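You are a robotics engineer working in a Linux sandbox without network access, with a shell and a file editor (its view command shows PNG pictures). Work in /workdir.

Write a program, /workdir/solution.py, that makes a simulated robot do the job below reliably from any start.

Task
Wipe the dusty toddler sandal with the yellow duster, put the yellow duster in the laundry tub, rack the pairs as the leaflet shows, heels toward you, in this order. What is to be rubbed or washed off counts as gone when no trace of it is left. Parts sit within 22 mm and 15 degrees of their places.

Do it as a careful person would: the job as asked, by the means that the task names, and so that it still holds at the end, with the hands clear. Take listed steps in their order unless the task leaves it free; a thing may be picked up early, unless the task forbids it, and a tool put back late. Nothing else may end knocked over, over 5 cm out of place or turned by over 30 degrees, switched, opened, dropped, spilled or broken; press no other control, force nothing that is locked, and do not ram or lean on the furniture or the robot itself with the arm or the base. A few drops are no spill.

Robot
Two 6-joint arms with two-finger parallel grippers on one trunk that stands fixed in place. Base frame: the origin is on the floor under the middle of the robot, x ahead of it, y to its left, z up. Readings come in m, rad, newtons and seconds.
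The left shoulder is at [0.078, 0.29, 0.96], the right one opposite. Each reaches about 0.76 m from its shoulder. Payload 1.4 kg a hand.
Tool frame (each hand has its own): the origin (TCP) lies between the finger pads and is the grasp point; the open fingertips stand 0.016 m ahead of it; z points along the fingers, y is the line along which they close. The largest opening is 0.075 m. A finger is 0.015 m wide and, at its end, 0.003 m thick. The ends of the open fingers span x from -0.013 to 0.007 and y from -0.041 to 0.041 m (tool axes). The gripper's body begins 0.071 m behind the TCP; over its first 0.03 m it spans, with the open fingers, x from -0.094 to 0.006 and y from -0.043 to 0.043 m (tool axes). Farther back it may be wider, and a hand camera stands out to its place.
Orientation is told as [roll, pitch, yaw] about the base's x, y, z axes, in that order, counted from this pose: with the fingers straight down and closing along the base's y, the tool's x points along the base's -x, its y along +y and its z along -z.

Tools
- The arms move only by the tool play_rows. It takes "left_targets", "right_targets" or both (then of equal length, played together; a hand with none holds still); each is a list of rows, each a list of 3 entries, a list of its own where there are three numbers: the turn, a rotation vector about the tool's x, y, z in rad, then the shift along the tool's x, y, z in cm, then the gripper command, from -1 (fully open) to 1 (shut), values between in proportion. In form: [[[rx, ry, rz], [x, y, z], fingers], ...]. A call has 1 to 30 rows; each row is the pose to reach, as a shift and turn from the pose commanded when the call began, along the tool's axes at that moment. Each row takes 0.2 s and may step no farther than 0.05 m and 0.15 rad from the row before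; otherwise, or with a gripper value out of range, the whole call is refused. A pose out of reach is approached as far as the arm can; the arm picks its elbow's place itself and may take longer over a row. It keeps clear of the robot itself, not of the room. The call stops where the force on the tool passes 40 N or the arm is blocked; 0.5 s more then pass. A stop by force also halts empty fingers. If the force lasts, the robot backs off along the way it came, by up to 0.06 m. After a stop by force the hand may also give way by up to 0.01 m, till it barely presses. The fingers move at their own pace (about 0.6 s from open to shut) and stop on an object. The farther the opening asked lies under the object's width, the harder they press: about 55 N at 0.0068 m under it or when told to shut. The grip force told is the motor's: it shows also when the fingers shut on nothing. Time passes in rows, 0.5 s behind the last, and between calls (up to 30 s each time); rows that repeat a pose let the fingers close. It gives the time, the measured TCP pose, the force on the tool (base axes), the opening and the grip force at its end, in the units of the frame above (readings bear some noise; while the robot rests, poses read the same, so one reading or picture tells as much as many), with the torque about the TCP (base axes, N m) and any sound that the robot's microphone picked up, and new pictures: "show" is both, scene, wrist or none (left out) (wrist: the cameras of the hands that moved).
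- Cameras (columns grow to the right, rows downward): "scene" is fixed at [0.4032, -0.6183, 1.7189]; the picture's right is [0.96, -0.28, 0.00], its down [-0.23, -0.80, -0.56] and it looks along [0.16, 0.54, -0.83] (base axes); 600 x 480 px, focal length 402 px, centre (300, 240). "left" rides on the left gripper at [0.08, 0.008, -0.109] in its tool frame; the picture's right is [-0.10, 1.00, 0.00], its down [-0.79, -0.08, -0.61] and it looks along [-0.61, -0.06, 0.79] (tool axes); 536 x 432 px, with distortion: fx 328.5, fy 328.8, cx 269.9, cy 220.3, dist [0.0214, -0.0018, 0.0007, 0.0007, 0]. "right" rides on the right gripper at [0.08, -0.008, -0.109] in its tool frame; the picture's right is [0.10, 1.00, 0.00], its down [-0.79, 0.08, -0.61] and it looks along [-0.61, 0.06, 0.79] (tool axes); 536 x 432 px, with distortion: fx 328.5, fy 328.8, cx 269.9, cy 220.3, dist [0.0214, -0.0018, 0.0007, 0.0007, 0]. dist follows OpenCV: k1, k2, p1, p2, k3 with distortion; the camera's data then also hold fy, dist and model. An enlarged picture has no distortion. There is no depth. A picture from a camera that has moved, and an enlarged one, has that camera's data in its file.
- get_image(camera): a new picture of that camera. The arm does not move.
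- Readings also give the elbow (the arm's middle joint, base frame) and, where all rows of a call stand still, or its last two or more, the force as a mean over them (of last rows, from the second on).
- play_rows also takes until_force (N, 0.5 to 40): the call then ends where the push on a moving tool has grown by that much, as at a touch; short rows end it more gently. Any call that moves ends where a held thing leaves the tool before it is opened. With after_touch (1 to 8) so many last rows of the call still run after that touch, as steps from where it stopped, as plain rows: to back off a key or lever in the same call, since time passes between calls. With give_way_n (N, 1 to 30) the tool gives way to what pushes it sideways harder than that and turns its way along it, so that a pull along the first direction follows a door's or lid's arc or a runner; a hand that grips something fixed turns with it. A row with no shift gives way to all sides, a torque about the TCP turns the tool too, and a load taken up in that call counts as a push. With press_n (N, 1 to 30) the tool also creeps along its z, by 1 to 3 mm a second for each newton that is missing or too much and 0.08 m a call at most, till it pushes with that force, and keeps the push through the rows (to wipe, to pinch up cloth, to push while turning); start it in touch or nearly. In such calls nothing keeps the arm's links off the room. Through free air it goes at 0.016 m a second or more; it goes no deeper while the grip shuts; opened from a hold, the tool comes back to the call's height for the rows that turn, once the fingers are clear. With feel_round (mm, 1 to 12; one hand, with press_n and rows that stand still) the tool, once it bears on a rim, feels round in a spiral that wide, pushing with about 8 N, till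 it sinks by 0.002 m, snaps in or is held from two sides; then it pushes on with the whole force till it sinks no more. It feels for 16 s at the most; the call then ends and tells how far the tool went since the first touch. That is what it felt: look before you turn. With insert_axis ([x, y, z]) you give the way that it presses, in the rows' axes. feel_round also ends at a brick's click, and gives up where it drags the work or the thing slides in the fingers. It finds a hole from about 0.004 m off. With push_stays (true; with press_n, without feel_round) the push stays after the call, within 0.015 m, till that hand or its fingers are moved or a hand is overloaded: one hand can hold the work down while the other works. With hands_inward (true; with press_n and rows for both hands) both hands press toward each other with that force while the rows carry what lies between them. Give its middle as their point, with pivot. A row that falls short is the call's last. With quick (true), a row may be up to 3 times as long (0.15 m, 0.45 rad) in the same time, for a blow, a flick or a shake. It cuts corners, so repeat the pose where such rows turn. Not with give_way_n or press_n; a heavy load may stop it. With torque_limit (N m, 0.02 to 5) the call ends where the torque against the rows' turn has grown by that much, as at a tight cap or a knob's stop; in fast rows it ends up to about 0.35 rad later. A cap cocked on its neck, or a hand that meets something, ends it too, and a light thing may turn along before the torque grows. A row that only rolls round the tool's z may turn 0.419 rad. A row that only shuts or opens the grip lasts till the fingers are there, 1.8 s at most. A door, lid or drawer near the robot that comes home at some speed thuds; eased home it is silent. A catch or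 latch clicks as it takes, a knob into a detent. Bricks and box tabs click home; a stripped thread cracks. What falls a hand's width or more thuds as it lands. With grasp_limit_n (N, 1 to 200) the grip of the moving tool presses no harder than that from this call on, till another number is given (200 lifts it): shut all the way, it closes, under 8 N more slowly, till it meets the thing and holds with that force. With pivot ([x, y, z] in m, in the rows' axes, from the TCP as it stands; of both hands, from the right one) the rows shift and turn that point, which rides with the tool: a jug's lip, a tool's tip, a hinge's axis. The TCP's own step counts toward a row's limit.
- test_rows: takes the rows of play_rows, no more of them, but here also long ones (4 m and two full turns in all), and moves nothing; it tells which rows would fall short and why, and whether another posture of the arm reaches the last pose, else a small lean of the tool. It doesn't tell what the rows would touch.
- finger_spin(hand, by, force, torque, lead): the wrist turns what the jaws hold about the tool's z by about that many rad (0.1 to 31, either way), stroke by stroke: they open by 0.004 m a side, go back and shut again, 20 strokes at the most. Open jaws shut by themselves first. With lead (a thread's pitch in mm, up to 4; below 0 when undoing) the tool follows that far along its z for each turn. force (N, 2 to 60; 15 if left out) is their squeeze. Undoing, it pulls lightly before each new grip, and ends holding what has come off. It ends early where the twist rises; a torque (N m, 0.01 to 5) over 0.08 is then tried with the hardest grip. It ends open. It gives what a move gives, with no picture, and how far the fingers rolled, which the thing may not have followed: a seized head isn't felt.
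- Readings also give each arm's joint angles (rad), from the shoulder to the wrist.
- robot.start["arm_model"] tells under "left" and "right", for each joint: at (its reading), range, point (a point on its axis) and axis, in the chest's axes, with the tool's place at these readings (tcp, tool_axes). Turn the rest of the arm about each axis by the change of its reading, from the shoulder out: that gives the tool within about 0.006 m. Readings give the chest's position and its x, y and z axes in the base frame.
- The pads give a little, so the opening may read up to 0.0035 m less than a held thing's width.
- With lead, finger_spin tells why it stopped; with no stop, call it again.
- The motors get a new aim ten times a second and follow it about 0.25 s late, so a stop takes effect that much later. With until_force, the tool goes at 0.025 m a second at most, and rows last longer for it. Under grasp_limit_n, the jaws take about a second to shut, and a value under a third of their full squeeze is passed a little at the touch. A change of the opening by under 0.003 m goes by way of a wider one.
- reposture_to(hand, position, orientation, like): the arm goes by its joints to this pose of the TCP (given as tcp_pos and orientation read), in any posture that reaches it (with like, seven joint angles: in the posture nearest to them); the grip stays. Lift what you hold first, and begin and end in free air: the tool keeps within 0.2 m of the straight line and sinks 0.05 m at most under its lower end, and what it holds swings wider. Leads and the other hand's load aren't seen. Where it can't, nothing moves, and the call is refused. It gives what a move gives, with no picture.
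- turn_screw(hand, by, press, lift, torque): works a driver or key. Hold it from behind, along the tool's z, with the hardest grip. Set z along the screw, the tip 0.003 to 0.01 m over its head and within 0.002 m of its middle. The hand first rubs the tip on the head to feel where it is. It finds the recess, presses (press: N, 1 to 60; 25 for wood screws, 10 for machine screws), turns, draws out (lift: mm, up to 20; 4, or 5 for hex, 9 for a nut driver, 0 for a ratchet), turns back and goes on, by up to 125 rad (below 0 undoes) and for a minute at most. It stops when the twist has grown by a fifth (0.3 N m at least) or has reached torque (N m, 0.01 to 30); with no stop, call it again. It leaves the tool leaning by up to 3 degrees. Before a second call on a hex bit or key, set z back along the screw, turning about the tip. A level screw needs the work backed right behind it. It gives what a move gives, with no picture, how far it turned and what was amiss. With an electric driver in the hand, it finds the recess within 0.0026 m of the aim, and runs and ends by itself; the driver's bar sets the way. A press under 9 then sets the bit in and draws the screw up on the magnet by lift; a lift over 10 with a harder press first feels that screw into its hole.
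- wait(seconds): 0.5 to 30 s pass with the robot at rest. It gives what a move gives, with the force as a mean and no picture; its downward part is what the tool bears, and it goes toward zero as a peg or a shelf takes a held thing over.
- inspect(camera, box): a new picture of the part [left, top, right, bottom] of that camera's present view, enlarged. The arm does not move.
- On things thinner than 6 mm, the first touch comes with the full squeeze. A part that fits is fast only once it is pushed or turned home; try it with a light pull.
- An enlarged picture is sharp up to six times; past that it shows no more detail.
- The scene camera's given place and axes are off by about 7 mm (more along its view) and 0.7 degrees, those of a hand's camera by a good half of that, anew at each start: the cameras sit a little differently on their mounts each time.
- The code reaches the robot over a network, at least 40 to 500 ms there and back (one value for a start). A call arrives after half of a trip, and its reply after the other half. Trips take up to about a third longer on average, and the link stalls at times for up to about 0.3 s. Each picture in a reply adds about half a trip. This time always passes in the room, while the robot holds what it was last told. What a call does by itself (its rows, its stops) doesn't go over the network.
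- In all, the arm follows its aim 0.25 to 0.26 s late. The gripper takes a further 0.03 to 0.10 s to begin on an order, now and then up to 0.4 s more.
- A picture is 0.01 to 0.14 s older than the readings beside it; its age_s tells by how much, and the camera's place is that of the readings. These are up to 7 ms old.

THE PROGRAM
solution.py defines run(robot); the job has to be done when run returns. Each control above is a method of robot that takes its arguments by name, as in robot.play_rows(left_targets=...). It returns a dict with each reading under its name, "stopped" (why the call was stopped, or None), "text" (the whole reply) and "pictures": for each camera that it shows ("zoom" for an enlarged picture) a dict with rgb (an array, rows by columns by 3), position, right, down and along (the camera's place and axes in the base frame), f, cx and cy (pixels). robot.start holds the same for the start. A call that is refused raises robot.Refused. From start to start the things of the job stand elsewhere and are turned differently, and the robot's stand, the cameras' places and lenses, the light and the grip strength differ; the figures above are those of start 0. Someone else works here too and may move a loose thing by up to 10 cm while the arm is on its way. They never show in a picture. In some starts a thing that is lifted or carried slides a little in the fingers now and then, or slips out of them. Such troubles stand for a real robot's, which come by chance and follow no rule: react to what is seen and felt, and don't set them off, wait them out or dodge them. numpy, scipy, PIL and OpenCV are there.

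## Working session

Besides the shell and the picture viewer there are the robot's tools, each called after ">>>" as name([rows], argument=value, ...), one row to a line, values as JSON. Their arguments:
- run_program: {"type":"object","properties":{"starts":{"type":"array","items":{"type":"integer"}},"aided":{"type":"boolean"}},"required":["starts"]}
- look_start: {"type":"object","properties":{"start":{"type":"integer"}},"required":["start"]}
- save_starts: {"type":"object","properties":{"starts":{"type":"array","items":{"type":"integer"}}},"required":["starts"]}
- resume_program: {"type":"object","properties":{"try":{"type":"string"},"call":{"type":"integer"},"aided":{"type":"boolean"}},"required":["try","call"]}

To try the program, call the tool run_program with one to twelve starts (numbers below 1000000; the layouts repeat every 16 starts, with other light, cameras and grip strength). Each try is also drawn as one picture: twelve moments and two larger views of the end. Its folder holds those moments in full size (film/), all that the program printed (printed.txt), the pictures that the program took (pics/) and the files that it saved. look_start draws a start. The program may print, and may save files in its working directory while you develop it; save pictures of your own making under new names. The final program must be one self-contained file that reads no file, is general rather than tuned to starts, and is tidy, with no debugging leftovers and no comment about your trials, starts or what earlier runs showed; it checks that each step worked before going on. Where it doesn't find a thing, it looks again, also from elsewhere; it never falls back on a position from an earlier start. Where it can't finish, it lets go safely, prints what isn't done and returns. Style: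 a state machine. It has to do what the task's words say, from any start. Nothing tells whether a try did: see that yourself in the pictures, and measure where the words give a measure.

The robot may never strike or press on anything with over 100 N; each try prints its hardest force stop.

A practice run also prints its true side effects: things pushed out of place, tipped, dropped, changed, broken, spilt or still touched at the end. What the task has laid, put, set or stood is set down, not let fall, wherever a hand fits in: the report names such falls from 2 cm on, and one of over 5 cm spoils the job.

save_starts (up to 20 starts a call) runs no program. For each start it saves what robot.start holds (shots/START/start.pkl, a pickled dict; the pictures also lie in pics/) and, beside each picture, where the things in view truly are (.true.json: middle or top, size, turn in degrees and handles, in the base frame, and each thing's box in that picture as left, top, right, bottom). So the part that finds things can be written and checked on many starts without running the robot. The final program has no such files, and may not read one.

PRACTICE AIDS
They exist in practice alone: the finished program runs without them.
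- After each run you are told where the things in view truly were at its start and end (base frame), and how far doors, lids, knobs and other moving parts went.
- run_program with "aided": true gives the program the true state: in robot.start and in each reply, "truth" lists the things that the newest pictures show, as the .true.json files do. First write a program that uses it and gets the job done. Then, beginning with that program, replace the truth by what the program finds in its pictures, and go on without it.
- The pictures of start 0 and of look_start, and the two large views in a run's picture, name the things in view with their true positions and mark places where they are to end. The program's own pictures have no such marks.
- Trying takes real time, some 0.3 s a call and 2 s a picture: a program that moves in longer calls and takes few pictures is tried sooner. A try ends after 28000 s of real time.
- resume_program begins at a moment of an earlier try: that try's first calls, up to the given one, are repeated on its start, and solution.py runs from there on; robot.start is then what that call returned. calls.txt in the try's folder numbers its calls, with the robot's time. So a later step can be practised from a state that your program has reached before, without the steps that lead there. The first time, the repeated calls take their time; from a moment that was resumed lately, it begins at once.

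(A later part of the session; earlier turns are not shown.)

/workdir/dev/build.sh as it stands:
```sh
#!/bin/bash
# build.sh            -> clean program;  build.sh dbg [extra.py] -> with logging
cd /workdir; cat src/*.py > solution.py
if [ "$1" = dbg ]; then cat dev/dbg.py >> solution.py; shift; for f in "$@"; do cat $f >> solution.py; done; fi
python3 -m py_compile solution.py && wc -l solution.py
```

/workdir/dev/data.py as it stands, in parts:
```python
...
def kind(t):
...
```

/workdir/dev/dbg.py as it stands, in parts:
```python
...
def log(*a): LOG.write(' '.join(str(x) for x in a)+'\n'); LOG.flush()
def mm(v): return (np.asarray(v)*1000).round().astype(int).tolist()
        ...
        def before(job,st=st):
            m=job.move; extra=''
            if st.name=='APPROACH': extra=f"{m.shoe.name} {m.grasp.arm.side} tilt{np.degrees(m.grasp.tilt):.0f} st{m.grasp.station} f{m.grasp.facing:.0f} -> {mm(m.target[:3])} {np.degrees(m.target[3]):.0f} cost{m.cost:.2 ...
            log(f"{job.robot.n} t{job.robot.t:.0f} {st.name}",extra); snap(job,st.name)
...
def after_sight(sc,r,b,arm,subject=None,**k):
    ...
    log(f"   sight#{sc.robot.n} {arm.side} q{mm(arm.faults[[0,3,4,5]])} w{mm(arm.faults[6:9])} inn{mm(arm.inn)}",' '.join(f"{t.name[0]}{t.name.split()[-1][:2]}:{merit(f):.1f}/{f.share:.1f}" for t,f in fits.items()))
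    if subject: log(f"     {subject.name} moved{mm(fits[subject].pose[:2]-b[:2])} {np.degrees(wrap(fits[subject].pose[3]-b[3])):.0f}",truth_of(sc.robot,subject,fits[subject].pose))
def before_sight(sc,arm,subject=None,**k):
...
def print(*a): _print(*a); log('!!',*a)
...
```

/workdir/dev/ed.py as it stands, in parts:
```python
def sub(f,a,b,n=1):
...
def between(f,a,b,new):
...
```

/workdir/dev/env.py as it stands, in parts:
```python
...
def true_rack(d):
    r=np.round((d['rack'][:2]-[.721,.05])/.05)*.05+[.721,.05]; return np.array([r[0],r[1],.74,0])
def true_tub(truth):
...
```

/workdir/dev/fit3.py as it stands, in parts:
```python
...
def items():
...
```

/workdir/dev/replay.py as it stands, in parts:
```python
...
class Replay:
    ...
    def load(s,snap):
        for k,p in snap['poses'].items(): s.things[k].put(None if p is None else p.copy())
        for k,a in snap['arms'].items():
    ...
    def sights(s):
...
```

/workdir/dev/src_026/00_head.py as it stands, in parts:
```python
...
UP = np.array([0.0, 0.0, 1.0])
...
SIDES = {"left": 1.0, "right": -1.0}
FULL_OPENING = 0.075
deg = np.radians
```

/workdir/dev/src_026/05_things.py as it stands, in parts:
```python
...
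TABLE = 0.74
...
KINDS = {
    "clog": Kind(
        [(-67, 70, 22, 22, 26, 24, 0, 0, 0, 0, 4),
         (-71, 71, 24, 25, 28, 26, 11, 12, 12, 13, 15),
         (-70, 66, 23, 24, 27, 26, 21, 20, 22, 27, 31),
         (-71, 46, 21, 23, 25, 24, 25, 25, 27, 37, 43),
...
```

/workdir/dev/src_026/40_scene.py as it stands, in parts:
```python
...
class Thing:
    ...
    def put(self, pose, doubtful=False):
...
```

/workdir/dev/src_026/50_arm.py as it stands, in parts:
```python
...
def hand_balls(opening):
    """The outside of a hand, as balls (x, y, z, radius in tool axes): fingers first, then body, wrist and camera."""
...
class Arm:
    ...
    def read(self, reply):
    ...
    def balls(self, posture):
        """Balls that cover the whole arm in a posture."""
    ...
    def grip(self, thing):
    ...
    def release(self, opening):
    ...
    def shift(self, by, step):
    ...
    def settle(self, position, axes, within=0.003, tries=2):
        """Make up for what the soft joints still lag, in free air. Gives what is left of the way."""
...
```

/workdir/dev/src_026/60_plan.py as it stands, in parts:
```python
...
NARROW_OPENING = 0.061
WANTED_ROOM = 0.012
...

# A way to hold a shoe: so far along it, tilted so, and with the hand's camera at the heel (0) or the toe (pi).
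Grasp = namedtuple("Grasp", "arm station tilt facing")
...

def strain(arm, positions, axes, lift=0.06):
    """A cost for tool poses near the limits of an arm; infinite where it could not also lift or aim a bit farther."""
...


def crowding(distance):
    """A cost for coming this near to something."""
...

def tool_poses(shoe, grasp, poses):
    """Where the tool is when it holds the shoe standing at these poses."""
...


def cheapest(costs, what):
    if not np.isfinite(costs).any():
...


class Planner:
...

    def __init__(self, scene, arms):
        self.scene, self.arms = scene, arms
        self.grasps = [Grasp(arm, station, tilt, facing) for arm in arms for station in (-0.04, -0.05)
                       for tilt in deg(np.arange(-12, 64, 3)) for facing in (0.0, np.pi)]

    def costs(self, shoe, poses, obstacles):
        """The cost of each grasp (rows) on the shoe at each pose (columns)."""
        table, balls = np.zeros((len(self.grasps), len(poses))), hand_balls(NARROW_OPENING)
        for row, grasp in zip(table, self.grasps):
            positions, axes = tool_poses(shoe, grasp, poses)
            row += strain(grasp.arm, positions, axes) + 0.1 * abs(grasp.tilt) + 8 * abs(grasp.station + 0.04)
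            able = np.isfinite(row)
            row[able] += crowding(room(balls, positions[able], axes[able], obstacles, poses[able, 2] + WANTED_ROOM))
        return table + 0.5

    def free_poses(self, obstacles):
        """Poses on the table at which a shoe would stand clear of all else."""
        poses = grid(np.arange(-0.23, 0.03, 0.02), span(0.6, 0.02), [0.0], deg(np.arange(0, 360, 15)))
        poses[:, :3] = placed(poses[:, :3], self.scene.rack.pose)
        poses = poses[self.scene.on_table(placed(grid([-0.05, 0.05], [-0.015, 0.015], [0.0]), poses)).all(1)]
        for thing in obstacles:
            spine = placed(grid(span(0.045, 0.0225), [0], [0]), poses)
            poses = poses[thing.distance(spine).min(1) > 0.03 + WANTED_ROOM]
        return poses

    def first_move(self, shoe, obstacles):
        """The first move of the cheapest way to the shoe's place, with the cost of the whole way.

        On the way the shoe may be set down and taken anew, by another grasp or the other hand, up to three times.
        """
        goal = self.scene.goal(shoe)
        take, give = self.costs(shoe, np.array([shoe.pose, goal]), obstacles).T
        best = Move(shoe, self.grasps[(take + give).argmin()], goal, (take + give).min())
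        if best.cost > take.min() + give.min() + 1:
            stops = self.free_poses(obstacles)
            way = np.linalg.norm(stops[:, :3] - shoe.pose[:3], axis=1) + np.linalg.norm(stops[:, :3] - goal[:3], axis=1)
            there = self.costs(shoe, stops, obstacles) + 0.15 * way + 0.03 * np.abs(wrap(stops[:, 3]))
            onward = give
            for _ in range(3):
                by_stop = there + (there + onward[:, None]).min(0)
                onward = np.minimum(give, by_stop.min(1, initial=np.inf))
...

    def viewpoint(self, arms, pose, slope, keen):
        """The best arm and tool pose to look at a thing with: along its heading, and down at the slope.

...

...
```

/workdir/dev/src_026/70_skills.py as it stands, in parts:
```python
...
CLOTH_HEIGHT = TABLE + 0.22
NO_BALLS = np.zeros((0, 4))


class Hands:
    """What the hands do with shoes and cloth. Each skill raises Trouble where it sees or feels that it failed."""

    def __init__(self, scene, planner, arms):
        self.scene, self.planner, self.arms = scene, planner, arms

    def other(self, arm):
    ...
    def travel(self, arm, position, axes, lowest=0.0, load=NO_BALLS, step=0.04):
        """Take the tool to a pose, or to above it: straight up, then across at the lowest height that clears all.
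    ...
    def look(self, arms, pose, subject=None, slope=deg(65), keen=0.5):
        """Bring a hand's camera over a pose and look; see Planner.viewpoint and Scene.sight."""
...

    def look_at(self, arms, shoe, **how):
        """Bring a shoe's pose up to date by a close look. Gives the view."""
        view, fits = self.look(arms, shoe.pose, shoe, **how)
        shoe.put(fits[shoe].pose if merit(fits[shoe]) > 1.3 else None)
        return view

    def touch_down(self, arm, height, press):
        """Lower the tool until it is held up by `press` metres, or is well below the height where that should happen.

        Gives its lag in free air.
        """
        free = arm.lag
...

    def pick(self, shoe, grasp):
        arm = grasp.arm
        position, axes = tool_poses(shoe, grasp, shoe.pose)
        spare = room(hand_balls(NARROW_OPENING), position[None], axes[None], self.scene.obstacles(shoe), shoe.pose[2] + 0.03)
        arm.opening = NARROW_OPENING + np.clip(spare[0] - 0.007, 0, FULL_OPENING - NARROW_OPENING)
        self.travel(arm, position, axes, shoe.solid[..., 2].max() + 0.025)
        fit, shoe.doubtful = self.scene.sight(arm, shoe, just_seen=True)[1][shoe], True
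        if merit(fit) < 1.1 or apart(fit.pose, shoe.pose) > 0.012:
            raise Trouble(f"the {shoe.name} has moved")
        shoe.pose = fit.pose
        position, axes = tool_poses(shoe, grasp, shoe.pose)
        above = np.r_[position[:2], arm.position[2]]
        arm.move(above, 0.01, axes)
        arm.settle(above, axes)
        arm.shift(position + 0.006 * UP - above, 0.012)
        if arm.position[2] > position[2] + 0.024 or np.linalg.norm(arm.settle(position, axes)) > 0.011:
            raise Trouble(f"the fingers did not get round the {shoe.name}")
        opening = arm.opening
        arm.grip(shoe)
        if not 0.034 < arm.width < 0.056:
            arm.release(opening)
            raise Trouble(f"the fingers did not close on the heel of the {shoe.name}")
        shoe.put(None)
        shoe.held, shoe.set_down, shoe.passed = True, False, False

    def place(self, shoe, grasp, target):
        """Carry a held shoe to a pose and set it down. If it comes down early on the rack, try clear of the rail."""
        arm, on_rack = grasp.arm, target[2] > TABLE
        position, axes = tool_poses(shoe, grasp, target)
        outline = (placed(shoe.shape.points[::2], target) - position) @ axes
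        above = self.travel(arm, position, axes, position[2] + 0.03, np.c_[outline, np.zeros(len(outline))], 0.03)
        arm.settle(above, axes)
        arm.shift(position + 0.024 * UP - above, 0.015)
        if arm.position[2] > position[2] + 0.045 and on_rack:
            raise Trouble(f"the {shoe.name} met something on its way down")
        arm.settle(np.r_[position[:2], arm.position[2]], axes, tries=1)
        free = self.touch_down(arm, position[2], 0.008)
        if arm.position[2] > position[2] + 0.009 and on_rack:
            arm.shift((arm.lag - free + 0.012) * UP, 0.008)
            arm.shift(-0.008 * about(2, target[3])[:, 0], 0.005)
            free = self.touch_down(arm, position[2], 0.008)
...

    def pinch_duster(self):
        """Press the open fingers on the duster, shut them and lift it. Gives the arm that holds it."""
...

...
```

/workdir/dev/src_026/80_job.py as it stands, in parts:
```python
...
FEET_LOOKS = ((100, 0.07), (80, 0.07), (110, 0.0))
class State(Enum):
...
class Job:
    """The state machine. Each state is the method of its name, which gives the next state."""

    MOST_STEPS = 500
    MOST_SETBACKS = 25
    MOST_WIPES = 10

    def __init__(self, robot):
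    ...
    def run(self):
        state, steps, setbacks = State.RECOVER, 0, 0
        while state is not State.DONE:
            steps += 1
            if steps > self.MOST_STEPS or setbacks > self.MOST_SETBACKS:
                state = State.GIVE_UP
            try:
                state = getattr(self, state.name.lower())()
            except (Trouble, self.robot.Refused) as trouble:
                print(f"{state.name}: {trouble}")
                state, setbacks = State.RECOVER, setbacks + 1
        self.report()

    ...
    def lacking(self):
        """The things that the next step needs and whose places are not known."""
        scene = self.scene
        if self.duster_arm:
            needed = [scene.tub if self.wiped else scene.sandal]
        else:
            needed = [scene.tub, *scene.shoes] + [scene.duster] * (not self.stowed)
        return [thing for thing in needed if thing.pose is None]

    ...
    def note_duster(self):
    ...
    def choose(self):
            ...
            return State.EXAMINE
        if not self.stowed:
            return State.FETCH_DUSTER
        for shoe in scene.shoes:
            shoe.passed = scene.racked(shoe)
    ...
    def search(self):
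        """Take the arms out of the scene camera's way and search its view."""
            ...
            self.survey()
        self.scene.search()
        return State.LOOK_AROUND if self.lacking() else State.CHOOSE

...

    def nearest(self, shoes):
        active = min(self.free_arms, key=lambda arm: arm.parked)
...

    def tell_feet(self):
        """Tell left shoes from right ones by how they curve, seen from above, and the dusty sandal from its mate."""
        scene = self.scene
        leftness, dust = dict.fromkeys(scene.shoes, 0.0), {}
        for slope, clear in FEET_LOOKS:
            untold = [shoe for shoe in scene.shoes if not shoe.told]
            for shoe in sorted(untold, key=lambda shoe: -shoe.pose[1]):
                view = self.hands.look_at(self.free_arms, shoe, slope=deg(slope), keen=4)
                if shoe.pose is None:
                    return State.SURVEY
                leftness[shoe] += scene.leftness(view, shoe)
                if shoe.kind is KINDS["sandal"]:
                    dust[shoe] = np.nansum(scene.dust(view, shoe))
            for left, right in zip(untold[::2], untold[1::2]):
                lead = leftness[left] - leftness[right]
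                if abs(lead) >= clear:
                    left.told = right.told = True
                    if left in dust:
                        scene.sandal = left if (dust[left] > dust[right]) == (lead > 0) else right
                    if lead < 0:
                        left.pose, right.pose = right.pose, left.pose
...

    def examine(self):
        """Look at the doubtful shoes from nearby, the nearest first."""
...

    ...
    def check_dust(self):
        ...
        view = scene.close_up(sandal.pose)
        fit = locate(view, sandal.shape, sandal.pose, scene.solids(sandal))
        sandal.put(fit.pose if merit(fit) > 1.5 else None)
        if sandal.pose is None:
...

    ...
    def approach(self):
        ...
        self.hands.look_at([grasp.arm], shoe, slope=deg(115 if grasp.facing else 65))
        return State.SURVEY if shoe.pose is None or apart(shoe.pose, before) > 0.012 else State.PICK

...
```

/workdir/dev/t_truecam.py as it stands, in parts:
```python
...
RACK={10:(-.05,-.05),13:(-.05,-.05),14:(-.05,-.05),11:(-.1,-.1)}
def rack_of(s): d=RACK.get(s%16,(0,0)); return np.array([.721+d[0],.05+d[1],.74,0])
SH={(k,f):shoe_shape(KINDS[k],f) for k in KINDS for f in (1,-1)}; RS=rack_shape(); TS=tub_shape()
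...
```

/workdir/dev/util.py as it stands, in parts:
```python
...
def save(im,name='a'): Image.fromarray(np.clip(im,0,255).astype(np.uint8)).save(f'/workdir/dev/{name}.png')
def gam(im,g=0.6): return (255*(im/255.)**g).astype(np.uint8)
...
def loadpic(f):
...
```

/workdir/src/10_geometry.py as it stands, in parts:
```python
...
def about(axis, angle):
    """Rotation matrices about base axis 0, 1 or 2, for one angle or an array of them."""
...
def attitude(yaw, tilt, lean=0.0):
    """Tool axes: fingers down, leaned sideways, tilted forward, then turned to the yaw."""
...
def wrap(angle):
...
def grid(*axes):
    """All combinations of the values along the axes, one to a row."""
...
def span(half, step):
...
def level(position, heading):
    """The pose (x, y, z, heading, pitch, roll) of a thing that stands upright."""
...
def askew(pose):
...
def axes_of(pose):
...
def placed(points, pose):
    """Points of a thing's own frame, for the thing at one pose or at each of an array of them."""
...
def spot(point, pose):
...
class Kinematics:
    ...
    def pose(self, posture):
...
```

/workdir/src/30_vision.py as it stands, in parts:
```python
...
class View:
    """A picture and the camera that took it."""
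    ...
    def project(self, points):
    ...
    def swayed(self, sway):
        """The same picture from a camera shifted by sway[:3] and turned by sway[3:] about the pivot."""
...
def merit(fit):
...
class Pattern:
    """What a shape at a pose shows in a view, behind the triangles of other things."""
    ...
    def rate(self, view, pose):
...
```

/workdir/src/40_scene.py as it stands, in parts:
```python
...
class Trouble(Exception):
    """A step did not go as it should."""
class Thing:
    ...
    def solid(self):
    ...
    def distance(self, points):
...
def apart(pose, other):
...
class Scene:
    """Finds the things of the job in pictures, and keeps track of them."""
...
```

```bash
cd /workdir && cat > /tmp/e3.py <<'E'
exec(open('/workdir/dev/ed.py').read())
between('60_plan.py','# A way to hold a shoe','def strain(','''# A way to hold a shoe: round this point of it and with this opening, the hand tilted so, rolled so about the shoe's
# length, and with its camera at the heel (facing 0) or the toe (pi).
Grasp = namedtuple("Grasp", "arm point opening tilt roll facing")
Move = namedtuple("Move", "shoe grasp target cost")


def room(balls, positions, axes, obstacles, lowest=TABLE):
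    """How far the balls keep from the table and the obstacles at these tool poses; fingertips may go below `lowest`."""
    least, lowest = np.zeros(len(positions)), np.broadcast_to(lowest, len(positions))
    for part in np.array_split(np.arange(len(positions)), len(positions) // 2000 + 1):
        points = positions[part, None] + balls[:, :3] @ np.swapaxes(axes[part], 1, 2)
        points[..., 2] = np.maximum(points[..., 2], lowest[part, None] * (balls[:, 2] > -0.02))
        least[part] = (points[..., 2] - TABLE - balls[:, 3]).min(1)
        for thing in obstacles:
            near = np.linalg.norm(positions[part] - thing.pose[:3], axis=1) < thing.shape.radius + 0.22
            distances = thing.distance(points[near])
            distances = np.where(distances > 0.055, 1.0, distances - balls[:, 3])
            least[part[near]] = np.minimum(least[part[near]], distances.min(1, initial=1.0))
    return least


''')
between('60_plan.py','def tool_poses(','def cheapest(','''def tool_poses(grasp, poses):
    """Where the tool is when it holds a shoe at these poses."""
    return spot(grasp.point, poses), axes_of(poses) @ about(0, -grasp.roll) @ attitude(grasp.facing, grasp.tilt)


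def quarters(roll):
    """The quarter turns that a shoe has rolled by: 0 on its sole, 1 or -1 on a side, 2 or -2 upside down."""
    return round(wrap(roll) / (np.pi / 2))


''')
between('60_plan.py','    def __init__(self, scene, arms):','    def viewpoint(','''    def __init__(self, scene, arms):
        self.scene, self.arms = scene, arms

    def heel_grasps(self, shoe):
        return [Grasp(arm, (station, 0, shoe.kind.grip_height), NARROW_OPENING, tilt, 0.0, facing) for arm in self.arms
                for station in (-0.04, -0.05) for tilt in deg(np.arange(-12, 64, 3)) for facing in (0.0, np.pi)]

    def all_grasps(self, shoe):
        """The grasps that take a shoe from above however it lies: across its width, or on its side across its height."""
        turns, holds = quarters(shoe.pose[5]), []
        for station in (-0.05, -0.04, -0.02, 0.0):
            if turns % 2:
                top = shoe.shape.points[np.abs(shoe.shape.points[:, 0] - station) < 0.015, 2].max()
                holds.append(((station, 0.013 * turns, top / 2), min(top + 0.024, FULL_OPENING)))
            else:
                holds.append(((station, 0, 0.01 if turns else shoe.kind.grip_height), NARROW_OPENING + 0.2 * (station + 0.05)))
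        return [Grasp(arm, *hold, tilt, deg(90 * turns + lean), facing) for arm in self.arms for hold in holds
                for tilt in deg(np.arange(-30, 67, 6)) for lean in (0, -18, 18) for facing in (0.0, np.pi)]

    def costs(self, grasps, poses, obstacles):
        """The cost of each grasp (rows) on a shoe at each pose (columns)."""
        table = np.zeros((len(grasps), len(poses)))
        for row, grasp in zip(table, grasps):
            positions, axes = tool_poses(grasp, poses)
            row += strain(grasp.arm, positions, axes) + 0.1 * abs(grasp.tilt) + 8 * abs(grasp.point[0] + 0.04)
            able = np.isfinite(row)
            lowest = self.scene.floor(positions[able]) + WANTED_ROOM
            row[able] += crowding(room(hand_balls(grasp.opening), positions[able], axes[able], obstacles, lowest))
            row += 2 * abs(np.sin(2 * grasp.roll))
        return table + 0.5

    def free_poses(self, obstacles):
        """Poses on the table at which a shoe would stand clear of all else."""
        poses = grid(np.arange(-0.23, 0.03, 0.02), span(0.6, 0.02), [0.0], deg(np.arange(0, 360, 15)), [0], [0])
        poses[:, :3] = placed(poses[:, :3], self.scene.rack.pose)
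        poses = poses[self.scene.on_table(placed(grid([-0.05, 0.05], [-0.015, 0.015], [0.0]), poses)).all(1)]
        for thing in obstacles:
            spine = placed(grid(span(0.045, 0.0225), [0], [0]), poses)
            poses = poses[thing.distance(spine).min(1) > 0.03 + WANTED_ROOM]
        return poses

    def stops(self, shoe, roll, obstacles):
        """Free poses for a shoe taken at this roll: upright, or if it lay tumbled, rolled on so far that it tips further."""
        poses, turns = self.free_poses(obstacles), quarters(roll)
        if turns:
            poses = np.vstack([poses + [0, 0, 0, 0, 0, deg(roll)] for roll in ((-120, 120) if turns % 2 == 0 else (32 * turns,))])
            poses[:, 2] += TABLE + 0.005 - placed(shoe.shape.points, poses)[..., 2].min(1)
        return poses

    def first_move(self, shoe, obstacles):
        """The first move of the cheapest way to the shoe's place, with the cost of the whole way.

        On the way the shoe may be set down and taken anew, by another grasp or the other hand, up to three times.
        """
        goal, grasps = self.scene.goal(shoe), self.heel_grasps(shoe)
        take, give = self.costs(grasps, np.array([shoe.pose, goal]), obstacles).T
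        best = Move(shoe, grasps[(take + give).argmin()], goal, (take + give).min())
        if best.cost > take.min() + give.min() + 1:
            stops = self.free_poses(obstacles)
            way = np.linalg.norm(stops[:, :3] - shoe.pose[:3], axis=1) + np.linalg.norm(stops[:, :3] - goal[:3], axis=1)
            there = self.costs(grasps, stops, obstacles) + 0.15 * way + 0.03 * np.abs(wrap(stops[:, 3]))
            onward = give
            for _ in range(3):
                by_stop = there + (there + onward[:, None]).min(0)
                onward = np.minimum(give, by_stop.min(1, initial=np.inf))
            number = (take + onward).argmin()
            if take[number] + onward[number] < best.cost:
                best = Move(shoe, grasps[number], stops[by_stop[number].argmin()], take[number] + onward[number])
        return best

    def move_aside(self, shoe, away_from=None):
        """The cheapest move that takes a shoe, however it lies, to a free pose; if need be far from some points."""
        obstacles, grasps = self.scene.obstacles(shoe), self.all_grasps(shoe)
        take = self.costs(grasps, shoe.pose[None], obstacles)[:, 0]
        chosen = np.argsort(take)[:100]
        grasps, stops = [grasps[number] for number in chosen], self.stops(shoe, shoe.pose[5], obstacles)
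        costs = take[chosen, None] + self.costs(grasps, stops, obstacles) + 0.1 * np.abs(wrap(stops[:, 3]))
        costs += 0.5 * np.linalg.norm(stops[:, :3] - shoe.pose[:3], axis=1)
        if away_from is not None:
            costs += 30 * np.maximum(0.22 - np.linalg.norm(stops[:, None, :2] - away_from[:, :2], axis=2).min(1), 0)
        grasp, stop = np.unravel_index(cheapest(costs, f"move the {shoe.name}"), costs.shape)
        return Move(shoe, grasps[grasp], stops[stop], costs[grasp, stop])

    def next_move(self, shoe):
        """A move towards racking the shoe: its own, or that of a shoe in the way."""
        move = self.first_move(shoe, self.scene.obstacles(shoe))
        if np.isfinite(move.cost):
            return move
        busy = np.array([shoe.pose[:3], spot((-0.17, 0, 0), self.scene.goal(shoe))])
        loose = [other for other in self.scene.shoes if other is not shoe and not self.scene.racked(other)]
        loose.sort(key=lambda other: np.linalg.norm(other.pose[:2] - busy[:, :2], axis=1).min())
        for group in [[other] for other in loose[:4]] + [loose[:2], loose[:4]]:
            if group and np.isfinite(self.first_move(shoe, self.scene.obstacles(shoe, *group)).cost):
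                with suppress(Trouble):
                    return self.move_aside(group[0], busy)
        return self.move_aside(shoe)

    def set_down(self, shoe, grasp):
        """The move that takes a held shoe to the nearest free pose."""
        obstacles = self.scene.obstacles()
        stops = self.stops(shoe, grasp.roll, obstacles)
        costs = self.costs([grasp], stops, obstacles)[0] + 0.1 * np.abs(wrap(stops[:, 3]))
        costs += 3 * np.linalg.norm(stops[:, :3] - grasp.arm.position, axis=1)
        return Move(shoe, grasp, stops[cheapest(costs, f"set the {shoe.name} down")], costs.min())

''')
# skills
sub('70_skills.py','''NO_BALLS = np.zeros((0, 4))

''','''NO_BALLS = np.zeros((0, 4))


def way_out(axes):
    """The steepest direction in the plane between the fingers."""
    way = UP - axes[2, 1] * axes[:, 1]
    return way / np.linalg.norm(way)

''')
between('70_skills.py','    def look_at(','    def touch_down(','''    def look_at(self, arms, shoe, **how):
        """Bring a shoe's pose up to date by a close look. Gives the view."""
        view, fits = self.look(arms, shoe.pose, shoe, **how)
        found = merit(fits[shoe]) > 1.3
        shoe.put(fits[shoe].pose if found else None)
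        shoe.misses = 0 if found else shoe.misses + 1
        if not found:
            raise Trouble(f"the {shoe.name} is not where it was")
        return view

''')
between('70_skills.py','    def pick(','    def pinch_duster(','''    def pick(self, shoe, grasp):
        arm = grasp.arm
        position, axes = tool_poses(grasp, shoe.pose)
        lowest = self.scene.floor(position[None]) + 0.03
        spare = room(hand_balls(grasp.opening), position[None], axes[None], self.scene.obstacles(shoe), lowest)[0]
        opening = arm.opening = np.clip(grasp.opening + spare - 0.007, grasp.opening, FULL_OPENING)
        self.travel(arm, position, axes, shoe.solid[..., 2].max() + 0.025)
        fit, shoe.doubtful = self.scene.sight(arm, shoe, just_seen=True)[1][shoe], True
        if merit(fit) < 1.1 or apart(fit.pose, shoe.pose) > 0.012:
            raise Trouble(f"the {shoe.name} has moved")
        shoe.pose = fit.pose
        position, axes = tool_poses(grasp, shoe.pose)
        way = way_out(axes)
        above = position + way * (arm.position[2] - position[2]) / way[2]
        arm.move(above, 0.01, axes)
        arm.settle(above, axes)
        arm.shift(position + 0.006 * way - above, 0.012)
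        if arm.position[2] > position[2] + 0.024 or np.linalg.norm(arm.settle(position, axes)) > 0.011:
            raise Trouble(f"the fingers did not get round the {shoe.name}")
        arm.grip(shoe)
        if not grasp.opening - 0.034 < arm.width < grasp.opening - 0.005:
            arm.release(opening)
            raise Trouble(f"the fingers did not close properly on the {shoe.name}")
        shoe.put(None)
        shoe.held, shoe.set_down, shoe.passed = True, False, False

    def place(self, shoe, grasp, target):
        """Carry a held shoe to a pose and set it down. If it comes down early on the rack, try clear of the rail."""
        arm, on_rack = grasp.arm, self.scene.floor(target[None, :3])[0] > TABLE
        position, axes = tool_poses(grasp, target)
        outline = (placed(shoe.shape.points[::2], target) - position) @ axes
        above = self.travel(arm, position, axes, position[2] + 0.03, np.c_[outline, np.zeros(len(outline))], 0.03)
        arm.settle(above, axes)
        arm.shift(position + 0.024 * UP - above, 0.015)
        if arm.position[2] > position[2] + 0.045 and on_rack:
            raise Trouble(f"the {shoe.name} met something on its way down")
        arm.settle(np.r_[position[:2], arm.position[2]], axes, tries=1)
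        free = self.touch_down(arm, position[2], 0.008)
        if arm.position[2] > position[2] + 0.009 and on_rack:
            arm.shift((arm.lag - free + 0.012) * UP, 0.008)
            arm.shift(-0.008 * axes_of(target)[:, 0], 0.005)
            free = self.touch_down(arm, position[2], 0.008)
        if not arm.holds:
            raise Trouble(f"the {shoe.name} has left the fingers")
        arm.shift(max(arm.lag - free - 0.006, 0) * UP, 0.005)
        arm.release(max(grasp.opening, arm.width + 0.016))
        shoe.put(target, doubtful=True)
        shoe.held, shoe.set_down = False, True
        arm.shift((shoe.solid[..., 2].max() + 0.03 - position[2]) * way_out(axes), 0.015)

''')
# job
sub('80_job.py','''        state, steps, setbacks = State.RECOVER, 0, 0
        while state is not State.DONE:
            steps += 1
            if steps > self.MOST_STEPS or setbacks > self.MOST_SETBACKS:
                state = State.GIVE_UP
            try:
                state = getattr(self, state.name.lower())()
            except (Trouble, self.robot.Refused) as trouble:
                print(f"{state.name}: {trouble}")
                state, setbacks = State.RECOVER, setbacks + 1
''','''        state, steps, setbacks = State.RECOVER, 0, []
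        while state is not State.DONE:
            steps += 1
            repeats = max(map(setbacks.count, setbacks), default=0)
            if steps > self.MOST_STEPS or len(setbacks) > self.MOST_SETBACKS or repeats > self.MOST_REPEATS:
                state = State.GIVE_UP
            try:
                state = getattr(self, state.name.lower())()
            except (Trouble, self.robot.Refused) as trouble:
                setbacks.append(f"{state.name}: {trouble}")
                print(setbacks[-1])
                state = State.RECOVER
''')
sub('80_job.py','''    MOST_STEPS = 500
    MOST_SETBACKS = 25
''','''    MOST_STEPS = 500
    MOST_SETBACKS = 35
    MOST_REPEATS = 7
''')
sub('80_job.py','needed = [scene.tub, *scene.shoes]','needed = [scene.rack, scene.tub, *scene.shoes]')
sub('80_job.py','''        if self.duster_arm:
            return State.STOW_DUSTER if self.wiped else State.CHECK_DUST
''','''        if self.duster_arm:
            return State.STOW_DUSTER if self.wiped or askew(scene.sandal.pose) else State.CHECK_DUST
''')
sub('80_job.py','''        if not self.stowed:
            return State.FETCH_DUSTER
''','''        if fallen := [shoe for shoe in scene.shoes if askew(shoe.pose)]:
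            self.move = self.planner.move_aside(max(fallen, key=lambda shoe: shoe.solid[..., 2].mean()))
            return State.APPROACH
        if not self.stowed:
            return State.FETCH_DUSTER
''')
between('80_job.py','        self.scene.search()','    def nearest(','''        if self.scene.views and all(shoe.misses < 2 for shoe in self.scene.missing()):
            self.scene.search()
        return State.LOOK_AROUND if self.lacking() else State.CHOOSE

    def look_around(self):
        """Search with the hands' cameras, from one side to the other of what the arms can reach."""
        scene = self.scene
        for side, ahead in grid(span(0.45, 0.18 / 2)[::2], [0.5, 0.67]):
            arms = [arm for arm in self.free_arms if abs(side - arm.kin.base[1]) < 0.45]
            if not arms:
                continue
            view = self.hands.look(arms, level([ahead, side, TABLE + 0.03], 0))[0]
            if scene.rack.pose is None:
                scene.find_rack(view)
            if scene.rack.pose is not None:
                scene.find_shoes([view])
                if scene.tub.pose is None:
                    scene.find_tub([view])
                if scene.duster.pose is None:
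                    scene.find_duster([view])
                    self.note_duster()
            if not self.lacking():
                return State.CHOOSE
        raise Trouble("not to be found: " + ", ".join(thing.name for thing in self.lacking()))

    def align(self):
        """Learn where each hand truly is, by a look at the rack and the shoes before it."""
        for arm in self.arms[::-1]:
            if arm.mount is None:
                self.hands.look([arm], level(spot((-0.17, 0.2 * SIDES[arm.side], 0), self.scene.rack.pose), 0))
        return State.CHOOSE

''')
between('80_job.py','    def tell_feet(','    def examine(','''    def tell_feet(self):
        """Tell left shoes from right ones by how they curve, seen from above, and the dusty sandal from its mate."""
        scene = self.scene
        while untold := [shoe for shoe in scene.shoes if not shoe.told]:
            shoe = min(untold, key=lambda shoe: (len(shoe.curves), -shoe.pose[1]))
            slope, clear = FEET_LOOKS[min(len(shoe.curves), len(FEET_LOOKS) - 1)]
            view = self.hands.look_at(self.free_arms, shoe, slope=deg(slope), keen=4)
            shoe.curves.append(scene.leftness(view, shoe))
            shoe.dust = np.nansum(scene.dust(view, shoe))
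            left, right = scene.pair(shoe)
            lead = sum(left.curves) - sum(right.curves)
            if len(left.curves) == len(right.curves) and abs(lead) >= clear:
                left.told = right.told = True
                if shoe.kind is KINDS["sandal"] and not self.wiped:
                    scene.sandal = left if (left.dust > right.dust) == (lead > 0) else right
                if lead < 0:
                    left.pose, right.pose = right.pose, left.pose
        return State.SURVEY

''')
sub('80_job.py','''        fit = locate(view, sandal.shape, sandal.pose, scene.solids(sandal))
''','''        fit = scene.standing_fit(view, sandal)
''')
sub('80_job.py','return State.SURVEY if shoe.pose is None or apart(shoe.pose, before) > 0.012 else State.PICK','return State.SURVEY if apart(shoe.pose, before) > 0.012 else State.PICK')
E
python3 /tmp/e3.py && sed -i 's/st{m.grasp.station} /st{m.grasp.point[0]} roll{np.degrees(m.grasp.roll):.0f} /' dev/dbg.py && sed -i 's/{np.degrees(wrap(fits\[subject\].pose\[3\]-b\[3\])):.0f}",/{np.degrees(wrap(fits[subject].pose[3]-b[3])):.0f} {np.degrees(fits[subject].pose[4:]).round() if askew(fits[subject].pose) else str()}",/' dev/dbg.py && sed -i 's/s.things\[k\].put(None if p is None else p.copy())/s.things[k].put(None if p is None else np.r_[p,0,0][:6])/' dev/replay.py && sed -i 's/np.radians(t\[.yaw.\]+90)\])/np.radians(t["yaw"]+90),0,0])/' dev/data.py dev/env.py dev/dbg.py && sed -i 's/r\[1\],.74,0\])/r[1],.74,0,0,0])/' dev/env.py && sed -i 's/+d\[1\],.74,0\])/+d[1],.74,0,0,0])/' dev/t_truecam.py && dev/build.sh dbg
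cat > dev/t_fallen.py <<'E'
import time
exec(open('/workdir/dev/replay.py').read())
CASES={'026_start27':[118,122],'026_start34':[57,137,180],'026_start35':[141,162],'026_start37':[58],'026_start38':[145,214],'026_start39':[56,64],'026_start40':[365,384,408],'026_start41':[70,95,158,325],'026_start45':[120],'026_start46':[95],'022_start19':[168],'022_start31':[277,400]}
ims=[]
for run,ns in CASES.items():
    R=Replay('/workdir/runs/'+run)
    if run<'025': continue
    for n,st,arm,sub_ in R.sights():
        if n not in ns: continue
        t0=time.time(); keep={}
        def spy(name):
            f=getattr(Scene,name)
            def g(*a): keep[name]=f(R.scene,*a); return keep[name]
            setattr(R.scene,name,g)
        spy('standing_fit'); spy('fallen_fit')
        view,fits=R.scene.sight(arm,sub_); f=fits[sub_]
        T=min([t for t in R.C[n][3]['truth'] if sub_.name.split()[1] in t['name']],key=lambda t:np.linalg.norm(np.array(t['centre'][:2])-f.pose[:2]))
        P=placed(sub_.shape.points,f.pose)
        print(run[-2:],n,sub_.name,'stand %.2f'%merit(keep['standing_fit']),'fall %.2f'%(merit(keep['fallen_fit']) if 'fallen_fit' in keep else 0),np.degrees(f.pose[3:]).round(),'true tilt',T['tilt'],'yaw',(T['yaw']+270)%360-180,'z',mm([P[:,2].min(),P[:,2].max()]),T['foot_top_z'],'t%.0f'%(time.time()-t0),flush=True)
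        im=outline(gam(view.rgb,.7).copy(),view,sub_.shape,f.pose); c=view.project(P.mean(0))[0].astype(int).clip(130,[406,302])
        ims.append(im[c[1]-130:c[1]+130,c[0]-130:c[0]+130])
while len(ims)%6: ims.append(ims[0]*0)
save(np.vstack([np.hstack(ims[i:i+6]) for i in range(0,len(ims),6)]))
E
OMP_NUM_THREADS=1 python3 dev/t_fallen.py
```

```text
1981 solution.py
27 118 left sandal stand 1.85 fall 2.39 [ -2. -18.   3.] true tilt 18 yaw -2.0 z [739, 810] [0.737, 0.827] t3
27 122 left sandal stand 1.63 fall 2.44 [ -2. -18.   1.] true tilt 18 yaw -2.0 z [739, 810] [0.737, 0.827] t4
34 57 left clog stand 2.37 fall 0.00 [6. 0. 0.] true tilt 17 yaw 2.0 z [740, 789] [0.737, 0.828] t1
34 137 left sandal stand 1.69 fall 1.91 [ 12. -18.   5.] true tilt 16 yaw 12.0 z [732, 803] [0.737, 0.823] t4
34 180 right sandal stand 1.87 fall 2.41 [  3. -17.  -2.] true tilt 17 yaw 2.0 z [738, 808] [0.737, 0.824] t4
35 141 right slip-on stand 0.85 fall 1.53 [ 15.  -5. -81.] true tilt 94 yaw -146.0 z [726, 782] [0.734, 0.791] t5
35 162 right slip-on stand 0.85 fall 1.66 [ 14.  -5. -89.] true tilt 94 yaw -146.0 z [722, 777] [0.734, 0.791] t4
37 58 left clog stand 1.95 fall 2.35 [  4. -21.  -4.] true tilt 23 yaw 3.0 z [740, 820] [0.737, 0.838] t4
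38 145 left sandal stand 1.61 fall 1.89 [  1. -11. 168.] true tilt 30 yaw 3.0 z [731, 788] [0.737, 0.851] t4
38 214 right sandal stand 0.44 fall 1.90 [198.   4. 181.] true tilt 9 yaw 11.0 z [733, 785] [0.767, 0.838] t4
39 56 left clog stand 2.20 fall 0.00 [12.  0.  0.] true tilt 33 yaw 3.0 z [740, 789] [0.736, 0.857] t1
39 64 left clog stand 2.19 fall 0.00 [10.  0.  0.] true tilt 33 yaw 3.0 z [740, 789] [0.736, 0.857] t1
40 365 right clog stand 2.00 fall 2.00 [-0.  0.  0.] true tilt 165 yaw -175.0 z [740, 789] [0.715, 0.802] t3
40 384 right clog stand 2.17 fall 0.00 [1. 0. 0.] true tilt 164 yaw -177.0 z [740, 789] [0.713, 0.803] t1
40 408 right clog stand 2.03 fall 2.11 [3. 0. 0.] true tilt 165 yaw -178.0 z [780, 829] [0.755, 0.841] t4
41 70 left clog stand 2.11 fall 0.00 [362.   0.   0.] true tilt 24 yaw 1.0 z [740, 789] [0.737, 0.841] t1
41 95 right trainer stand 1.87 fall 2.46 [  1. -15.  -1.] true tilt 15 yaw 0.0 z [743, 820] [0.737, 0.845] t5
41 158 right trainer stand 0.96 fall 1.60 [-2. -2. -5.] true tilt 4 yaw -1.0 z [764, 835] [0.774, 0.854] t5
41 325 left trainer stand 0.86 fall 1.61 [322.  31. -11.] true tilt 31 yaw -41.0 z [777, 896] [0.77, 0.911] t5
45 120 left sandal stand 1.64 fall 2.07 [  2. -17.   4.] true tilt 17 yaw 4.0 z [740, 809] [0.737, 0.825] t3
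46 95 right clog stand 1.48 fall 2.46 [ -0.  -8. -79.] true tilt 81 yaw -22.0 z [733, 797] [0.734, 0.806] t3
```

View /workdir/dev/a.png

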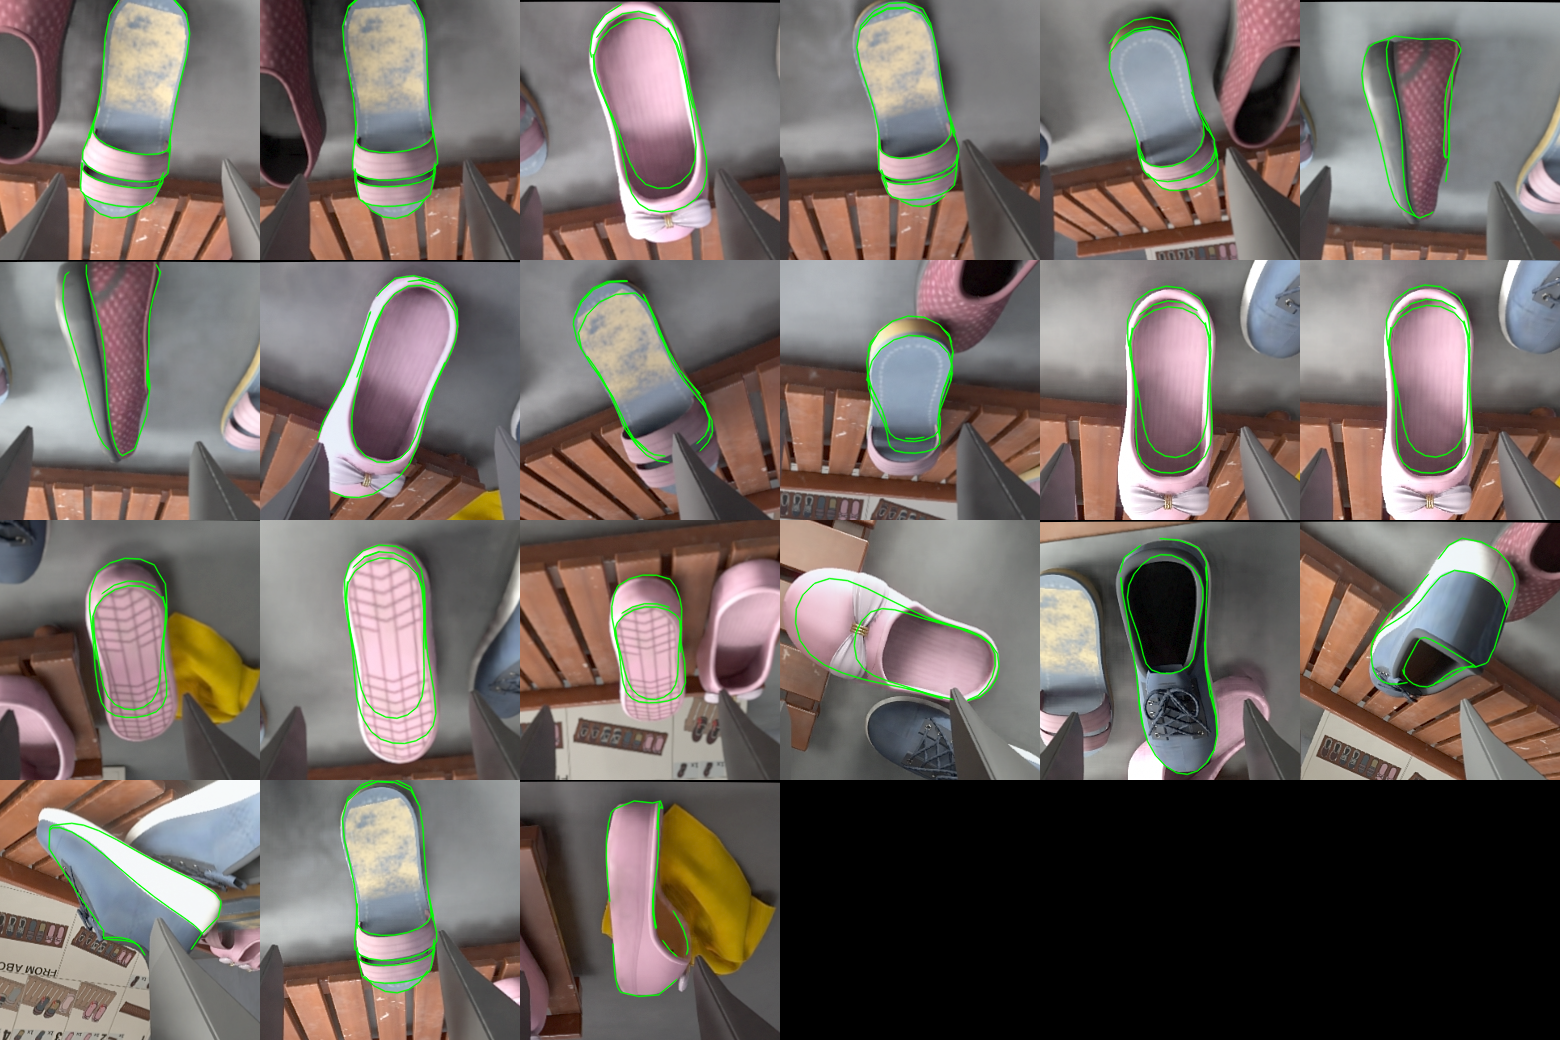

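```bash
cd /workdir
cat > /tmp/g.py <<'E'
import sys; sys.argv=sys.argv[:1]
exec(open('/workdir/dev/t_truecam.py').read())
TC=pickle.load(open('/workdir/dev/truecam.pkl','rb')); A=[]
for s,(f,sw) in TC.items():
    v=View(loadpic(f)).swayed(sw); r=rack_of(s); fit=Pattern(v,RS,r).rate(v,r)
    A.append((round(merit(fit),2),s,round(fit.colour,2),round(np.linalg.norm(v.eye-r[:3]),2),round(1000*np.linalg.norm(sw[3:]))))
A.sort(); print([a[:3] for a in A[:16]]); print(sorted([(a[3],a[1]) for a in A])[-6:]); print(sorted([(a[4],a[1]) for a in A])[-8:])
E
OMP_NUM_THREADS=1 python3 /tmp/g.py
cat > dev/x_percept.py <<'E'

def _align(job):
    sc=job.scene
    log('SWAY',mm(sc.sway),'rack',mm(sc.rack.pose[:4]))
    for s in sc.shoes:
        v=sc.close_up(s.pose); f=sc.standing_fit(v,s)
        log('SHOE',s.name,f'{merit(f):.2f}/{f.share:.2f}',sc.dust(v,s).round(2) if 'sandal' in s.name else '')
    for arm in job.arms[::-1]:
        job.hands.look([arm], level(spot((-0.17, 0.2 * SIDES[arm.side], 0), sc.rack.pose), 0))
        job.hands.look([arm], level(spot((-0.06, 0.27 * SIDES[arm.side], 0), sc.rack.pose), 0))
    return State.DONE
Job.align=_align
Job.report=lambda j:None
Job.MOST_STEPS=12
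_m=Scene.match_rack
def _match(sc,view):
    r=_m(sc,view); log('MATCH',f'{r[1].colour:.2f} {r[1].edges:.2f} {merit(r[1]):.2f}',mm(r[0]),None if r[1].pose is None else mm(r[1].pose[:4])); return r
Scene.match_rack=_match
E
dev/build.sh dbg dev/x_percept.py
```

```text
[(np.float64(1.5), 42, np.float64(0.07)), (np.float64(1.6), 27, np.float64(0.55)), (np.float64(2.04), 158, np.float64(0.56)), (np.float64(2.06), 131, np.float64(0.93)), (np.float64(2.06), 171, np.float64(0.53)), (np.float64(2.07), 26, np.float64(0.66)), (np.float64(2.07), 153, np.float64(0.91)), (np.float64(2.09), 142, np.float64(0.56)), (np.float64(2.11), 37, np.float64(0.93)), (np.float64(2.12), 35, np.float64(0.93)), (np.float64(2.13), 165, np.float64(0.88)), (np.float64(2.14), 41, np.float64(0.86)), (np.float64(2.16), 21, np.float64(0.89)), (np.float64(2.17), 125, np.float64(0.94)), (np.float64(2.19), 112, np.float64(0.89)), (np.float64(2.2), 178, np.float64(0.92))]
[(np.float64(1.56), 162), (np.float64(1.57), 29), (np.float64(1.58), 105), (np.float64(1.59), 45), (np.float64(1.89), 42), (np.float64(1.94), 16)]
[(19, 161), (19, 175), (20, 32), (21, 23), (21, 141), (22, 39), (25, 129), (26, 133)]
1999 solution.py
```

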